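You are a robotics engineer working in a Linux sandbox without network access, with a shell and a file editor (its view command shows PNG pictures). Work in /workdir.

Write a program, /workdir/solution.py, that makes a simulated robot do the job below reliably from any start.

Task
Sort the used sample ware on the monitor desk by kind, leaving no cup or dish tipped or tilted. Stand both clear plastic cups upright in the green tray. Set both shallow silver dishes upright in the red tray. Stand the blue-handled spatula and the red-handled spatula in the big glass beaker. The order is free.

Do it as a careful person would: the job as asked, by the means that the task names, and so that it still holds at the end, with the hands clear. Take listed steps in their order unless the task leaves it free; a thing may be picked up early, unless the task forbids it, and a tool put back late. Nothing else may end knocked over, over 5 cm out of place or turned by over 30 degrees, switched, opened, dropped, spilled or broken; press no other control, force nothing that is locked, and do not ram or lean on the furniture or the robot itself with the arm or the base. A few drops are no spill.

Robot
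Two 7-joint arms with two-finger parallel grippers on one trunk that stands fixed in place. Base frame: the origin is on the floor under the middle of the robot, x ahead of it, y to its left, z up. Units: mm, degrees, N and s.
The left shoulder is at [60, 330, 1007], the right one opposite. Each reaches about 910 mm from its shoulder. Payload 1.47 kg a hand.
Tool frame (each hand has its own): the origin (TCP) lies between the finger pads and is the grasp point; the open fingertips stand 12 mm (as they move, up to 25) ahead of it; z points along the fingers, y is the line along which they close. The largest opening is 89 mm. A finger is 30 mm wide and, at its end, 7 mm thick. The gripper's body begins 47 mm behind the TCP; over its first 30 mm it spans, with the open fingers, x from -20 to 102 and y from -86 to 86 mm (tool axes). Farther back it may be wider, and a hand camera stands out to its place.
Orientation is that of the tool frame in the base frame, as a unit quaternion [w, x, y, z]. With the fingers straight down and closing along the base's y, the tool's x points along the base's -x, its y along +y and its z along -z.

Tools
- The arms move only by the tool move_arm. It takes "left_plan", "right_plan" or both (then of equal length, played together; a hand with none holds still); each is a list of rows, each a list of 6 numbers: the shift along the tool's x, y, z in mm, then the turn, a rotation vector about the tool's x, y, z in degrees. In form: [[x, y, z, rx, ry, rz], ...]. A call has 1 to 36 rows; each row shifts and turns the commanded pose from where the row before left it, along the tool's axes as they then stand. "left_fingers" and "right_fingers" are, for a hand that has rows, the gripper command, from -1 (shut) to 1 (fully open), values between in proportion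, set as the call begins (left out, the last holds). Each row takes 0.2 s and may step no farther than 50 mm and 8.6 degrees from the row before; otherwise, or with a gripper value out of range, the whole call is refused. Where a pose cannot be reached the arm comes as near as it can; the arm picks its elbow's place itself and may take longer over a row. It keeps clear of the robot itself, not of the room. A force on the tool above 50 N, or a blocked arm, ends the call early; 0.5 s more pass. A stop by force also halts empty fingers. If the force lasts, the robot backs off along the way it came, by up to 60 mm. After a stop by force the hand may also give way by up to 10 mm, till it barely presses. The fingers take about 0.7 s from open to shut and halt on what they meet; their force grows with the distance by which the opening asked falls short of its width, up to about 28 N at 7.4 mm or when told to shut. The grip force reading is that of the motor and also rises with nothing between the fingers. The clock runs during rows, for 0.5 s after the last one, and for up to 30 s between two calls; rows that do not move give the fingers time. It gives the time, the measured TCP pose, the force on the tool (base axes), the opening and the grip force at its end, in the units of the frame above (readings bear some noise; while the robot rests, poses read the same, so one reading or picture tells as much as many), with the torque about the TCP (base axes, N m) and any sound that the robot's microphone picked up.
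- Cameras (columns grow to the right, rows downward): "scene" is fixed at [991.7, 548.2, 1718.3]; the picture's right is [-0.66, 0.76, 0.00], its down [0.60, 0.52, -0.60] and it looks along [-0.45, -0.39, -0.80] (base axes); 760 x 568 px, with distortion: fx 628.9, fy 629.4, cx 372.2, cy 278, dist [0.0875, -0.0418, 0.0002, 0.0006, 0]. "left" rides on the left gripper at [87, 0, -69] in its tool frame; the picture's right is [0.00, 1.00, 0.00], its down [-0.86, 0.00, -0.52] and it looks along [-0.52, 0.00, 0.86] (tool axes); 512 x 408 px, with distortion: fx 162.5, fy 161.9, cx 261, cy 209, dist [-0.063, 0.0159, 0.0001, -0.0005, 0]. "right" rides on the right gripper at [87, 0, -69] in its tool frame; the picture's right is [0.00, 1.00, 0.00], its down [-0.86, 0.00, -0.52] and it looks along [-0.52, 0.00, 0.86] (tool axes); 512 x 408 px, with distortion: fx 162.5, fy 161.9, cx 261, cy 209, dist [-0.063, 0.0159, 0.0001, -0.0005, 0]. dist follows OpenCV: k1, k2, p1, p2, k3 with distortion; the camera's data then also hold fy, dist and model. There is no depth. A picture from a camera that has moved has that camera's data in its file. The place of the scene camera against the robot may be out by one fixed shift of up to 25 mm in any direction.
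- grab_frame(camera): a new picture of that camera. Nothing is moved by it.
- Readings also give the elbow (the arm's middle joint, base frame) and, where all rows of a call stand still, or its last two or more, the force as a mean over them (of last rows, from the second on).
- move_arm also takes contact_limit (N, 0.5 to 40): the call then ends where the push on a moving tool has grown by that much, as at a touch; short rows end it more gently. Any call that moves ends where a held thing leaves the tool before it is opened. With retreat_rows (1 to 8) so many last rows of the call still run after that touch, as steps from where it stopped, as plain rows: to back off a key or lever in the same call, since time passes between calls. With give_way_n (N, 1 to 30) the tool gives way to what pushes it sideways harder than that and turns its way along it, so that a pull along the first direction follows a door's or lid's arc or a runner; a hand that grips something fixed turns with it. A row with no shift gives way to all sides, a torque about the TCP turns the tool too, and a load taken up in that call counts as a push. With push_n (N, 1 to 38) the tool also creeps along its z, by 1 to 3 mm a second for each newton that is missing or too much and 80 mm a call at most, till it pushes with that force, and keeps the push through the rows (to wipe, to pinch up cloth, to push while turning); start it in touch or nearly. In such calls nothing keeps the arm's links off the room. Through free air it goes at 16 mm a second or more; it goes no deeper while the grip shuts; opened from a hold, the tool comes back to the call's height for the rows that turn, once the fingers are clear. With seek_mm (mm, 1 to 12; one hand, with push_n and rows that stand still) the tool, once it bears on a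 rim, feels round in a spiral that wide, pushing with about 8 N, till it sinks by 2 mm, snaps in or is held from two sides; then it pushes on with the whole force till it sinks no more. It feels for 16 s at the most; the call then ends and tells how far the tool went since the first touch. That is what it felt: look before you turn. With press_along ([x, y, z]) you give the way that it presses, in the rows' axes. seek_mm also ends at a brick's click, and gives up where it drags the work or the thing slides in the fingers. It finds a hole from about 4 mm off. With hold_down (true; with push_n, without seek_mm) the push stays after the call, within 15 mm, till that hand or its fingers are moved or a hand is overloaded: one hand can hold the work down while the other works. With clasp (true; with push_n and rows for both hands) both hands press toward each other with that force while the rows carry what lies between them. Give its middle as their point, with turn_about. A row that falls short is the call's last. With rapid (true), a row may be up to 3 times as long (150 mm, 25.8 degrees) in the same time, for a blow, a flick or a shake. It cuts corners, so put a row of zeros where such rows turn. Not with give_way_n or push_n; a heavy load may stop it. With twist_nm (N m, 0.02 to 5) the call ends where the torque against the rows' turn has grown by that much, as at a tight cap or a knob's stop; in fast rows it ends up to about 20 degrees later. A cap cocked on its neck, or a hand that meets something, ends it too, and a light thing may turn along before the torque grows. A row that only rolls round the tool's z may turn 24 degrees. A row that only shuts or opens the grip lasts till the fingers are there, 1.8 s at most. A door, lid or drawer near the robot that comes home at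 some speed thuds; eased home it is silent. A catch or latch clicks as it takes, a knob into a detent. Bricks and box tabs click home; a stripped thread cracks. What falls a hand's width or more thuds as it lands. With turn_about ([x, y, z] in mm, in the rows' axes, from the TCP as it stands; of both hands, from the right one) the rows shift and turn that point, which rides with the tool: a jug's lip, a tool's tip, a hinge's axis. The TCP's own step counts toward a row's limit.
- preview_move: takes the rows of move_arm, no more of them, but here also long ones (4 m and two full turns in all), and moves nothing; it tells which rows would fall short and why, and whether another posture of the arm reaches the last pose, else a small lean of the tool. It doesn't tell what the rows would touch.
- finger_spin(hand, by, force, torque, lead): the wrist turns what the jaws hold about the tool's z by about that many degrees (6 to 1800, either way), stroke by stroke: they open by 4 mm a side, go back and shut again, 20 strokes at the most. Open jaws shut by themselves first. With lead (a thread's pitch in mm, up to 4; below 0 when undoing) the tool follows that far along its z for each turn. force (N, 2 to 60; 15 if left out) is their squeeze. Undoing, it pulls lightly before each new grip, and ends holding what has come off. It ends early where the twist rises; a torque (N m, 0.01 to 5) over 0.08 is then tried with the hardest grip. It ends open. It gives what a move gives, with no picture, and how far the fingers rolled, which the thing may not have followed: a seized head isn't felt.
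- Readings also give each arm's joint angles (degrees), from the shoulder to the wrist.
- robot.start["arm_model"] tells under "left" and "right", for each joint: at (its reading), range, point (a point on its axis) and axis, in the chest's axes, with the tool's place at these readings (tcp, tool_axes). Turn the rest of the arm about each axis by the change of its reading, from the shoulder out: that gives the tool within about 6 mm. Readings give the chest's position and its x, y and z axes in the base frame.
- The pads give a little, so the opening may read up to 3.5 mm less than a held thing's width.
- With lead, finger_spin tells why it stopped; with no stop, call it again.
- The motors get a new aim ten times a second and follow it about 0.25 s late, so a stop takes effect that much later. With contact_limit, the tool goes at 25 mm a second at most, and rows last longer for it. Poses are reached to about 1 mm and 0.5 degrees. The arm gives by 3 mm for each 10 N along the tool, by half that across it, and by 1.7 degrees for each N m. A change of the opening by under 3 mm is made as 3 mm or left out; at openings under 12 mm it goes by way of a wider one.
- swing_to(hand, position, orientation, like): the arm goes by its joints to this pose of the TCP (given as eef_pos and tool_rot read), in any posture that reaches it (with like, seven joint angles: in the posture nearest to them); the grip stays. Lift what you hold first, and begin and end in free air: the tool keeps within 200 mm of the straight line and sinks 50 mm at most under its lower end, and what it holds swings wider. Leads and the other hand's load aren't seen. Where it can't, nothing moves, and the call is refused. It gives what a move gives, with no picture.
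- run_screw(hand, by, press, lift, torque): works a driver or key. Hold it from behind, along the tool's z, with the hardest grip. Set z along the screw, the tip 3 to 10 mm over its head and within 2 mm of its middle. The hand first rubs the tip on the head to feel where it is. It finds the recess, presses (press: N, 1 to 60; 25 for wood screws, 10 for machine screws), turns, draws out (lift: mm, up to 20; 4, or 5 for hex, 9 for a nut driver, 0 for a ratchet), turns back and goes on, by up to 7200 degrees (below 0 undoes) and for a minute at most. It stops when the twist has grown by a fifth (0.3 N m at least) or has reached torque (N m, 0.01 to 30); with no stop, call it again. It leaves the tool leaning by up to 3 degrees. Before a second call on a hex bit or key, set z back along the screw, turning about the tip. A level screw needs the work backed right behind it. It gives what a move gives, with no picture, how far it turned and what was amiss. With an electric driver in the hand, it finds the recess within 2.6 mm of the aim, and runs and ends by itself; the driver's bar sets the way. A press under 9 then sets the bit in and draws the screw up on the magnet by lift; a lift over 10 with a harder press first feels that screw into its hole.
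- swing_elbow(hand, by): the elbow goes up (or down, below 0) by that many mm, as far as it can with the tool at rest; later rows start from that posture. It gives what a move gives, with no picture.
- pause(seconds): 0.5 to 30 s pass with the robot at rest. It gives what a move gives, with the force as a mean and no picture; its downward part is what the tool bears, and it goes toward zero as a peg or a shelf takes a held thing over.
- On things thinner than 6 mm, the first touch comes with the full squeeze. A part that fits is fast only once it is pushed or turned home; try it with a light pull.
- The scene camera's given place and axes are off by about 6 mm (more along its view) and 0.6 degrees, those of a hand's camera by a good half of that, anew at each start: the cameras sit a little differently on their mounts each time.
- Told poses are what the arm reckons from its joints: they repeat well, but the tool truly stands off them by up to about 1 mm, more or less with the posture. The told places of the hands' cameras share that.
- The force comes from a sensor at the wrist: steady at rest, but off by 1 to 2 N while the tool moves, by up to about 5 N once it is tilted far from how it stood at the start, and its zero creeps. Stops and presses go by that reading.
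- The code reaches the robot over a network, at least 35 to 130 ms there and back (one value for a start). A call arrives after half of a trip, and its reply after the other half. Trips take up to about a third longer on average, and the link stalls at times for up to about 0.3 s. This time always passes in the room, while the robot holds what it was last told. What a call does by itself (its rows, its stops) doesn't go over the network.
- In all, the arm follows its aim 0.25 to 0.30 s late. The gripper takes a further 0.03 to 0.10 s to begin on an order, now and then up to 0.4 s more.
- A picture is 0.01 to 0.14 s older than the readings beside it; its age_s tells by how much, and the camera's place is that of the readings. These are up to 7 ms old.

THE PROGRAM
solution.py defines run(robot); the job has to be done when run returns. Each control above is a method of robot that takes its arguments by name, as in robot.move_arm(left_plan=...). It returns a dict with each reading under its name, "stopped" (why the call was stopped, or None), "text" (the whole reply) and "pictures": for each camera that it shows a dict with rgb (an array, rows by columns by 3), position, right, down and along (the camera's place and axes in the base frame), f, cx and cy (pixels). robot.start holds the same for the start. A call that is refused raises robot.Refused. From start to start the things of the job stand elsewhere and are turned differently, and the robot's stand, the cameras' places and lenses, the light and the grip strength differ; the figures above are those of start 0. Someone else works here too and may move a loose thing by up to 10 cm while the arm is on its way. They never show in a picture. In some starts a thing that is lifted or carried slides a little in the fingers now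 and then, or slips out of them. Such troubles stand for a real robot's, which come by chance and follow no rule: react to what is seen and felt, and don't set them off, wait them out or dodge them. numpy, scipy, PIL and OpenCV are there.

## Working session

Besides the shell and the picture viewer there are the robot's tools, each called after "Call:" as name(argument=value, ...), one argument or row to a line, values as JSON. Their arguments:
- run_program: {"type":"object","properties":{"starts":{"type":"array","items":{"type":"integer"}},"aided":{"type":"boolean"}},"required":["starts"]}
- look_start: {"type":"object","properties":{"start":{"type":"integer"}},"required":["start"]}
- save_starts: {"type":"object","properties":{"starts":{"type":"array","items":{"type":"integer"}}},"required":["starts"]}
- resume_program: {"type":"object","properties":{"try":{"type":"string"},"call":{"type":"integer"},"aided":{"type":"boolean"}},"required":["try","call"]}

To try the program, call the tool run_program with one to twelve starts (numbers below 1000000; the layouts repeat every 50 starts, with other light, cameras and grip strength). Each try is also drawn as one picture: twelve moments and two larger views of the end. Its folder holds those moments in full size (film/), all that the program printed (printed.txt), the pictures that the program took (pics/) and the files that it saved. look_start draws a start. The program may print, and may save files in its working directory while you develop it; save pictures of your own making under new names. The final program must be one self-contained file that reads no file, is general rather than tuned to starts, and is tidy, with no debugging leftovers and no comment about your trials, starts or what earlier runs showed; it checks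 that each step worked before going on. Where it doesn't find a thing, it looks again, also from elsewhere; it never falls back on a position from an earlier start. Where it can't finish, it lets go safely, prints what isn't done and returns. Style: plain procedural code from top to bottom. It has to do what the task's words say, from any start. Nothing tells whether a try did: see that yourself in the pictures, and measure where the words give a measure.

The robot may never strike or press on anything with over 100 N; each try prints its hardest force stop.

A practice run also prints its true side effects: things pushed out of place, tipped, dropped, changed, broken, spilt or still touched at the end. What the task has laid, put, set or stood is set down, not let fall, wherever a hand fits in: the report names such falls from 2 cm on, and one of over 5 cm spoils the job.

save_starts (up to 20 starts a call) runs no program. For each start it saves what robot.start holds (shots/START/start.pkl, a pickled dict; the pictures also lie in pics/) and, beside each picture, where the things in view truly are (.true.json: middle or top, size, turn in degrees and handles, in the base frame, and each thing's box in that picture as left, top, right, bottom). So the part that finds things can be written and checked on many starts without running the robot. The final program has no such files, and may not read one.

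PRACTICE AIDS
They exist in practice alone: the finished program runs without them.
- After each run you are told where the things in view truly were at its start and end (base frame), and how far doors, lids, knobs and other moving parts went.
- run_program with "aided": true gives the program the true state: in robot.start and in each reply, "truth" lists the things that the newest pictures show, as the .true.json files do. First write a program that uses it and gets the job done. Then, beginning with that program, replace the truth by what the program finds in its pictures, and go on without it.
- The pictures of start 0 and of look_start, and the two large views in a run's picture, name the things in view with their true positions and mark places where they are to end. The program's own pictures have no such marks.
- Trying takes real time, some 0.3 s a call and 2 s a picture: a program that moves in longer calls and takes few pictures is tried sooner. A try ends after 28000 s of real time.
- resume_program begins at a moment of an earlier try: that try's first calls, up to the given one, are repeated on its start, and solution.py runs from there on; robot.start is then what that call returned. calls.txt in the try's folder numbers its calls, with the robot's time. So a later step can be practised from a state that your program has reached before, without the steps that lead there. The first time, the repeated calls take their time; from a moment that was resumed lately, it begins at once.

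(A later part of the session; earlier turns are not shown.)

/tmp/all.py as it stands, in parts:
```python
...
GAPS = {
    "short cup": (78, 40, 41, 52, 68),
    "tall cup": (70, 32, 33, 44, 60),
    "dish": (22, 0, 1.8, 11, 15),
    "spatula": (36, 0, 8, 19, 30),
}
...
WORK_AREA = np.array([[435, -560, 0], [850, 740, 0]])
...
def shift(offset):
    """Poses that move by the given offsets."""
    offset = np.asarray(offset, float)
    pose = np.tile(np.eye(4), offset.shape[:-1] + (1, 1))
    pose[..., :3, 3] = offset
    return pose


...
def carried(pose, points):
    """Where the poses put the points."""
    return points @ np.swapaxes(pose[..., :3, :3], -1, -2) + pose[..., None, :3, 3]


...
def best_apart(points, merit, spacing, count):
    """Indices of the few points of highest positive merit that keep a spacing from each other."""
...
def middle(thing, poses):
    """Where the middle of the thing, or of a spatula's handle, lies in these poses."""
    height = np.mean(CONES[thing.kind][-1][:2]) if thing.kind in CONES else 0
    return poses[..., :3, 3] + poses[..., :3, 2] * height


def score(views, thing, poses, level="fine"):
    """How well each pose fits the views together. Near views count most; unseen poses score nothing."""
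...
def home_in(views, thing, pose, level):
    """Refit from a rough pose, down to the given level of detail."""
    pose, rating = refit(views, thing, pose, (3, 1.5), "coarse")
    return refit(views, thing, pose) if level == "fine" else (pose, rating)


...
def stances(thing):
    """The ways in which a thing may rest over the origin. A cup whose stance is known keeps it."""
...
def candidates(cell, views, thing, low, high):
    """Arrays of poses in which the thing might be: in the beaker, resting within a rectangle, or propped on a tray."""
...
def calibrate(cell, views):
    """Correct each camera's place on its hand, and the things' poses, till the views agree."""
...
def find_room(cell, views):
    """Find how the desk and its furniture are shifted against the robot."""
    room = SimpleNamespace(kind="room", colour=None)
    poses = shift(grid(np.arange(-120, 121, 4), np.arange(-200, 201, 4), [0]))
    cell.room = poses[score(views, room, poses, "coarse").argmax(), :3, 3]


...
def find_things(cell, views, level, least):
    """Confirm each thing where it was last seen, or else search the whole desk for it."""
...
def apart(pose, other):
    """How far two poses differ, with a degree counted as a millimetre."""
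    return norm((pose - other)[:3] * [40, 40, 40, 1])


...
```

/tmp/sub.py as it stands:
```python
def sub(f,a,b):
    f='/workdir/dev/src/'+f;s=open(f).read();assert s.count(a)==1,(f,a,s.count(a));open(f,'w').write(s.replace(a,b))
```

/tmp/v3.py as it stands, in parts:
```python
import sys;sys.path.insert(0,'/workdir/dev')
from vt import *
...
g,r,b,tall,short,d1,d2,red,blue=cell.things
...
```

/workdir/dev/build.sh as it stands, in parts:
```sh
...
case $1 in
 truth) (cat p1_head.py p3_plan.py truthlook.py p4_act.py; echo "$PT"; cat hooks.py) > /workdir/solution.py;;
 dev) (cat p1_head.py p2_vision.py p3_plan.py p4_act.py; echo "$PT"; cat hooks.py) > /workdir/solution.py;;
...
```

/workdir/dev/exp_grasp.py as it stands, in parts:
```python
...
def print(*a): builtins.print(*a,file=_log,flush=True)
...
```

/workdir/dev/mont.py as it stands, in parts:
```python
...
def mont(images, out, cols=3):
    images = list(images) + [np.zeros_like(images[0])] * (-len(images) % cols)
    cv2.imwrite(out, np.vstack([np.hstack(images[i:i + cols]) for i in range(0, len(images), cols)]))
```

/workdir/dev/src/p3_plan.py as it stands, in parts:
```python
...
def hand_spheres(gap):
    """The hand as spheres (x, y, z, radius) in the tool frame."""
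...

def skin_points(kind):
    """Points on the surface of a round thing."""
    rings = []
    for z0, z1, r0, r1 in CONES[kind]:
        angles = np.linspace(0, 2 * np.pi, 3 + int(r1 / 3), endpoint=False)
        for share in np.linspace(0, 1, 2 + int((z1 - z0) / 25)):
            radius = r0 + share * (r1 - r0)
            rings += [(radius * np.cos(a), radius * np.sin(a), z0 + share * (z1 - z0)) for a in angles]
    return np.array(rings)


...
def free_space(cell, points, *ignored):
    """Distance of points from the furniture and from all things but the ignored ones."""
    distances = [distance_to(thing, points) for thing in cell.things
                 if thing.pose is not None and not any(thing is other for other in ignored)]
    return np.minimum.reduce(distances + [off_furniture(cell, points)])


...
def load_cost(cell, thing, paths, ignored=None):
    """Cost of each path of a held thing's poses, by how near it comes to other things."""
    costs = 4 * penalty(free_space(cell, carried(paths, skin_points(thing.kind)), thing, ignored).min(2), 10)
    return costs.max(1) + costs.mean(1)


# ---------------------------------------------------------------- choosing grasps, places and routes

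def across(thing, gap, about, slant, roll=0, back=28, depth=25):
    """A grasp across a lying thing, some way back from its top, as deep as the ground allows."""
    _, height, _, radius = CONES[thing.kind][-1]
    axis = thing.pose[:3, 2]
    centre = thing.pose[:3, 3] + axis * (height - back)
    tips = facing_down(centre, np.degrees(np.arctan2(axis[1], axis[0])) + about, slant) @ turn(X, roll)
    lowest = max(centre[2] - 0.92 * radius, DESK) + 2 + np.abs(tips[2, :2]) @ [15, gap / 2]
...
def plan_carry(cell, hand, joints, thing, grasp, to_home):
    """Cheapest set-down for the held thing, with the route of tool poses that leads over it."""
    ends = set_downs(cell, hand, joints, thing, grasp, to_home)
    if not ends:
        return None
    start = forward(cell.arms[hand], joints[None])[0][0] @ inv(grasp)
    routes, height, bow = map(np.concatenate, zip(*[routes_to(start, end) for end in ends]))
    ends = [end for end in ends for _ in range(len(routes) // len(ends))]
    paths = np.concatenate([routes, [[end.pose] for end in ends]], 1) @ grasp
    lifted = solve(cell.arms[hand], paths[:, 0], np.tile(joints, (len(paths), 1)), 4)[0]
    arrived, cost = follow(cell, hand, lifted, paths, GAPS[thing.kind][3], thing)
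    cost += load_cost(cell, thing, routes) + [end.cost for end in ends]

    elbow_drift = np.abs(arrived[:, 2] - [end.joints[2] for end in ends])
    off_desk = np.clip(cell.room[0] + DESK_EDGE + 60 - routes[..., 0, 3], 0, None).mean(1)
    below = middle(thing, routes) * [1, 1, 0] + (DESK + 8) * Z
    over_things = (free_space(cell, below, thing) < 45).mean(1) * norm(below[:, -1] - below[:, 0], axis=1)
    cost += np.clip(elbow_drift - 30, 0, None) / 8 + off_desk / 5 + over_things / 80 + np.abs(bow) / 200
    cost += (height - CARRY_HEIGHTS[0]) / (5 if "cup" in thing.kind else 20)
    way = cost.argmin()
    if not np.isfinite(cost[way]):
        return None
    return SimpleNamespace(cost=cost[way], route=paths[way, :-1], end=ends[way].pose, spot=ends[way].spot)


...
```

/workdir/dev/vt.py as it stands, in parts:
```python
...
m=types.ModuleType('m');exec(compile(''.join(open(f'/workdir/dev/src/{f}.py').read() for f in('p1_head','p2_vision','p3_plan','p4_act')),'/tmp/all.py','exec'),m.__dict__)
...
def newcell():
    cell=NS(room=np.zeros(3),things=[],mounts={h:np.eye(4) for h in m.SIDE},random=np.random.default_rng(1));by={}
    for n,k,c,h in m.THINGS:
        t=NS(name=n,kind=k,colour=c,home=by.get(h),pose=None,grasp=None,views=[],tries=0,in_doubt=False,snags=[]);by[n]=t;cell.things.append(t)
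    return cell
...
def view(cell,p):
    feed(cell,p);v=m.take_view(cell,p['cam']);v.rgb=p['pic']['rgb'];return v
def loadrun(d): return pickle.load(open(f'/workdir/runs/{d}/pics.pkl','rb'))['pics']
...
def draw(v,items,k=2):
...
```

View /tmp/m4.png

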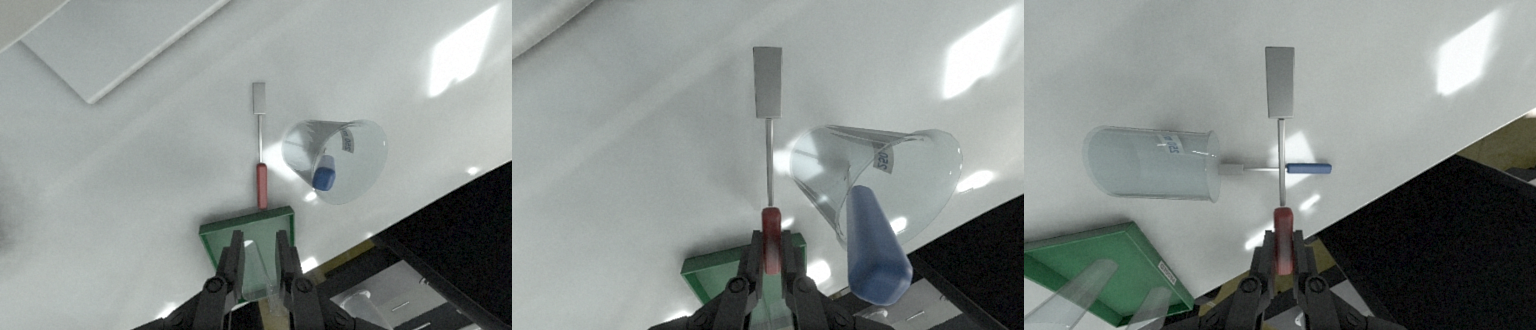

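```bash
cd /workdir && python3 - <<'EOF'
exec(open('/tmp/sub.py').read())
f='p3_plan.py'
sub(f,'''def skin_points(kind):
    """Points on the surface of a round thing."""''','''def skin_points(kind, spacing=25):
    """Points on the surface of a round thing, in rings some way apart."""''')
sub(f,'2 + int((z1 - z0) / 25)','2 + int((z1 - z0) / spacing)')
sub(f,'''    return costs.max(1) + costs.mean(1)
''','''    return costs.max(1) + costs.mean(1)


def sweeps_clear(cell, thing, grasp, path):
    """Whether the hand and its load also keep off thin things between the tool poses of a path."""
    skin = carried(inv(grasp), skin_points(thing.kind, 7))
    spheres = np.r_[hand_spheres(GAPS[thing.kind][3]), np.c_[skin, np.zeros(len(skin))]]
    centres = carried(path, spheres[:, :3])
    room = (free_space(cell, np.linspace(centres[:-1], centres[1:], 8), thing) - spheres[:, 3]).min(2)
    return room.min() > min(room[0, 0], room[-1, -1], 7) - 2
''')
sub(f,'''    way = cost.argmin()
    if not np.isfinite(cost[way]):
        return None
    return SimpleNamespace(cost=cost[way], route=paths[way, :-1], end=ends[way].pose, spot=ends[way].spot)
''','''    for way in np.argsort(cost)[:40]:
        route = paths[way, :-1]
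        if np.isfinite(cost[way]) and sweeps_clear(cell, thing, grasp, np.r_[[start @ grasp], route]):
            return SimpleNamespace(cost=cost[way], route=route, end=ends[way].pose, spot=ends[way].spot)
    return None
''')
EOF
export OMP_NUM_THREADS=1 OPENBLAS_NUM_THREADS=1; python3 /tmp/v3.py | tail -8
awk '/STAGE short/{f=1} f' runs/028_start135/log.txt | grep -o "#[0-9]* pic [0-9]* \|cup([^)]*)\|< survey\|> take.*\|~ short.*\|< take.*" | tr '\n' ' ' | sed 's/#[0-9]* pic //g' | cut -c1-900
```

```text
spat [678.2 304.  791.8] [34.4 44.1 82.9]
spat [789.2 348.8 791. ] [-88.3  46.9   0. ]
cup(635,72,971 y164 t1) cup(634,531,1022 y67 t65) cup(634,530,871 y66 t65) cup(622,584,806 y104 t88) 18  19  20  21  22  23  24  25  26  27  28  29  30  31  32  33  34  35  36  37  38  39  40  < survey > take second dish 41  42  43  < take second dish True (1s) 44  45  46  47  48  49  > take first dish 50  51  52  < take first dish True (1s) 53  54  55  56  > take blue spatula 57  58  59  < take blue spatula True (2s) 60  61  62  ~ short cup DOUBT  (621,473,814 l72) r0.03 e111 63  ~ short cup DOUBT  (621,473,814 l72) r-0.00 e111 64  65  66  67  68  69  70  71  72  73  74  75  76  77  78  79  80  81  82  83  84  85  < survey > take red spatula 86  87  88  < take red spatula True (2s) 89  90  91  92  93  94  95  96  97  98  99  100  < survey > take short cup 101  102  103  < take short cup True (3s) cup(622,585,855 y104 t87) 104  cup(503,175,837 y34 t87) 105  cup(521,48,836 y14 t87) 106  cTraceback (most recent call last):
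  File "/tmp/v3.py", line 13, in <module>
    c=m.plan_carry(cell,'left',m.joints_of(cell,'left'),red,grasp,False);R=np.r_[[tool],c.route]
                                                                                        ^^^^^^^
AttributeError: 'NoneType' object has no attribute 'route'
```

```bash
cd /workdir && python3 - <<'EOF'
exec(open('/tmp/sub.py').read())
f='p3_plan.py'
sub(f,'''def sweeps_clear(cell, thing, grasp, path):
    """Whether the hand and its load also keep off thin things between the tool poses of a path."""''','''def sweep_cost(cell, thing, grasp, path):
    """Cost of a path of tool poses, by how near hand and load come to things between its ends, in fine steps."""''')
sub(f,'''    return room.min() > min(room[0, 0], room[-1, -1], 7) - 2
''','''    wanted = min(room[0, 0], room[-1, -1], 8)
    return max(wanted - room.min(), 0) if room.min() > min(wanted - 2, 1) else np.inf
''')
sub(f,'''    for way in np.argsort(cost)[:40]:
        route = paths[way, :-1]
        if np.isfinite(cost[way]) and sweeps_clear(cell, thing, grasp, np.r_[[start @ grasp], route]):
            return SimpleNamespace(cost=cost[way], route=route, end=ends[way].pose, spot=ends[way].spot)
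    return None
''','''    checked = np.full(len(cost), np.inf)
    for way in np.argsort(cost):
        if cost[way] < checked.min():
            checked[way] = cost[way] + sweep_cost(cell, thing, grasp, np.r_[[start @ grasp], paths[way, :-1]])
    way = checked.argmin()
    if not np.isfinite(checked[way]):
        return None
    return SimpleNamespace(cost=checked[way], route=paths[way, :-1], end=ends[way].pose, spot=ends[way].spot)
''')
EOF
cat > /tmp/v4.py <<'EOF'
import sys;sys.path.insert(0,'/workdir/dev')
from vt import *
def seeded(P):
    cell=newcell();V=[view(cell,p) for p in P[:8]]
    m.find_room(cell,V);m.find_things(cell,V,'coarse',m.SEEN);m.calibrate(cell,V);m.find_things(cell,V,'fine',m.SEEN)
    return cell
P=loadrun('028_start135');cell=seeded(P)
tall,short=cell.things[3:5];tall.pose=m.shift([600,476,788]);short.pose=None
V=[view(cell,p) for p in P[19:41]]
flat=m.stances(short)[-1]
ps=m.shift([622,584,785])@flat;r=m.score(V,short,ps,'coarse');print('true coarse',r.max(),10*r.argmax());q,f=m.home_in(V,short,ps[r.argmax()],'fine');print(m.middle(short,q),f,[round(float(m.score([v],short,q[None])[0]),2) for v in V])
for n in (11,22):
  for poses in m.candidates(cell,V[:n],short,cell.room+m.WORK_AREA[0],cell.room+m.WORK_AREA[1]):
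    R=m.score(V[:n],short,poses,'coarse');pl=np.c_[m.middle(short,poses),25*poses[:,:3,2]]
    print(n,len(poses),[(np.round(pl[i,:2]).astype(int).tolist(),round(R[i],2),round(m.home_in(V[:n],short,poses[i],'fine')[1],2)) for i in m.best_apart(pl,R-0.5*R.max(),15,5)].__repr__().replace('np.float64',''))
mont([draw(V[i],[(short,q,(0,0,255))],1)[:330] for i in (0,1,2)],'/tmp/m4.png',3)
EOF
export OMP_NUM_THREADS=1 OPENBLAS_NUM_THREADS=1; python3 /tmp/v3.py | tail -8; python3 /tmp/v4.py
```

```text
[[686.8 409.3 860.9]
 [686.4 409.2 977.5]
 [550.8 240.6 977.5]
 [543.7 215.  977.6]
 [535.3  75.1 977.6]] 15.64847072665696
coarse [ 21.4  28.7  35.2  47.6  67.6  72.2  80.5  95.1 112.8 133.2 155.3 176.2 179.  180.2 180.3 179.9]
beaker [ 23.4  77.9  77.9  77.9  77.9  78.7  86.3 100.5 118.8 139.5 161.6 184.5 208.  231.8 255.8]
blue spatula [  2.6  34.5  36.5  51.9  73.7  95.9 118.  140.  161.9 184.3 207.  227.  248.  269.2 290.4]
true coarse 0.24581244275639347 200
[620.5 584.  806.6] 0.37231861280130807 [0.23, 0.35, 0.46, 0.0, 0.0, 0.0, 0.0, 0.0, 0.0, 0.0, 0.0, 0.26, 0.34, 0.27, 0.31, 0.0, 0.0, 0.0, 0.0, 0.0, 0.0, 0.0]
11 13538 [([784, -477], (0.18), (0.16)), ([482, -63], (0.16), (0.15)), ([607, -341], (0.15), (0.13)), ([524, -80], (0.15), (0.11)), ([725, -453], (0.15), (0.12))]
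11 487368 [([624, 423], (0.3), (0.33)), ([506, 470], (0.29), (0.27)), ([601, -317], (0.29), (0.28)), ([524, -347], (0.28), (0.24)), ([613, -335], (0.27), (0.21))]
11 23730 [([597, 421], (0.28), (0.28)), ([624, 489], (0.25), (0.25)), ([640, 479], (0.24), (0.25)), ([627, 431], (0.23), (0.27)), ([505, 481], (0.23), (0.21))]
22 13538 [([843, -471], (0.15), (0.12)), ([559, 458], (0.14), (0.12)), ([843, -424], (0.14), (0.11)), ([524, -359], (0.14), (0.1)), ([518, -542], (0.13), (0.11))]
22 487368 [([624, 423], (0.27), (0.26)), ([601, -317], (0.27), (0.25)), ([607, 417], (0.27), (0.23)), ([613, -335], (0.26), (0.2)), ([826, -175], (0.25), (0.24))]
22 23730 [([597, 421], (0.27), (0.27)), ([528, 543], (0.26), (0.26)), ([509, 479], (0.25), (0.27)), ([628, 497], (0.24), (0.22)), ([487, 487], (0.23), (0.22))]
```

View /tmp/m4.png

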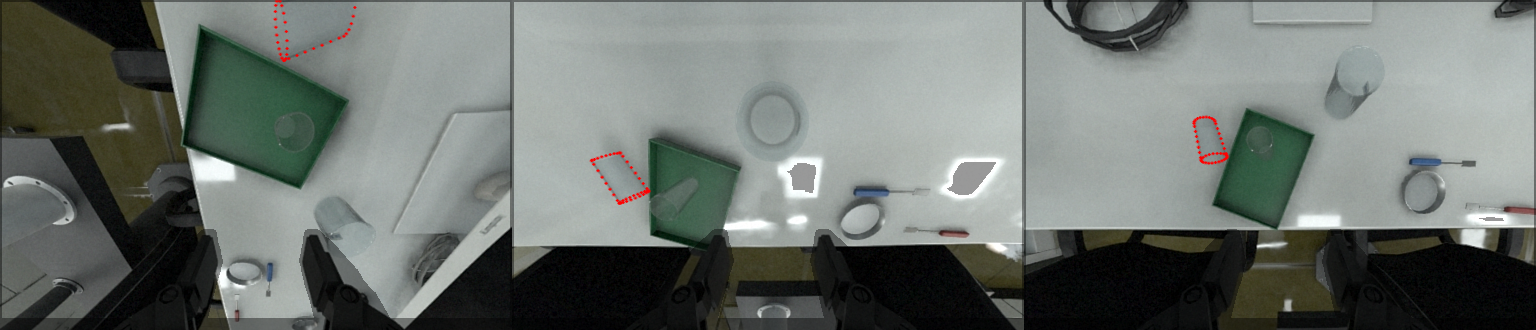

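```bash
cd /workdir; ls dev dev/src; wc -l dev/src/*.py; cat dev/build.sh; grep -n "best_apart" dev/src/*.py
```

```text
dev:
base.py
brief.sh
build.sh
calib.pkl
callpics.py
cam.py
exp_grasp.py
exp_head.py
fallen.py
fallen2.py
fallen3.py
fitdims.py
furn.py
gen.py
layouts.py
m0.png
m1.png
moments.py
mont.py
plantest.py
solution_022_final.py
src
src_011
src_015
src_019
src_022
staged.sh
vis0.py
vt.py
z.png

dev/src:
hooks.py
p1_head.py
p2_vision.py
p3_plan.py
p4_act.py
stage.py
truthlook.py
   68 dev/src/hooks.py
  236 dev/src/p1_head.py
  417 dev/src/p2_vision.py
  328 dev/src/p3_plan.py
  228 dev/src/p4_act.py
   40 dev/src/stage.py
   21 dev/src/truthlook.py
 1338 total
#!/bin/bash
# build.sh truth|dev|final
cd /workdir/dev/src
PT=$(sed -n '/^def poses_from_truth/,$p' ../layouts.py)
case $1 in
 truth) (cat p1_head.py p3_plan.py truthlook.py p4_act.py; echo "$PT"; cat hooks.py) > /workdir/solution.py;;
 dev) (cat p1_head.py p2_vision.py p3_plan.py p4_act.py; echo "$PT"; cat hooks.py) > /workdir/solution.py;;
 stage) (cat p1_head.py p2_vision.py p3_plan.py p4_act.py; echo "$PT"; cat hooks.py stage.py) > /workdir/solution.py;;
 final) cat p1_head.py p2_vision.py p3_plan.py p4_act.py > /workdir/solution.py;;
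esac
python -m py_compile /workdir/solution.py && wc -l /workdir/solution.py; rm -rf /workdir/__pycache__
dev/src/p1_head.py:172:def best_apart(points, merit, spacing, count):
dev/src/p2_vision.py:277:                  for i in best_apart(places, ratings - 0.5 * ratings.max(), 15, 5)]
dev/src/p3_plan.py:160:    return spots[best_apart(spots, margin - max(least, 0.4 * margin.max()), 25, 6)]
dev/src/p3_plan.py:183:    return spots[best_apart(spots, margin - 0.15 * np.abs(spots[:, 1] - 50 * np.sign(thing.home.pose[1, 3])), 50, 6)]
```

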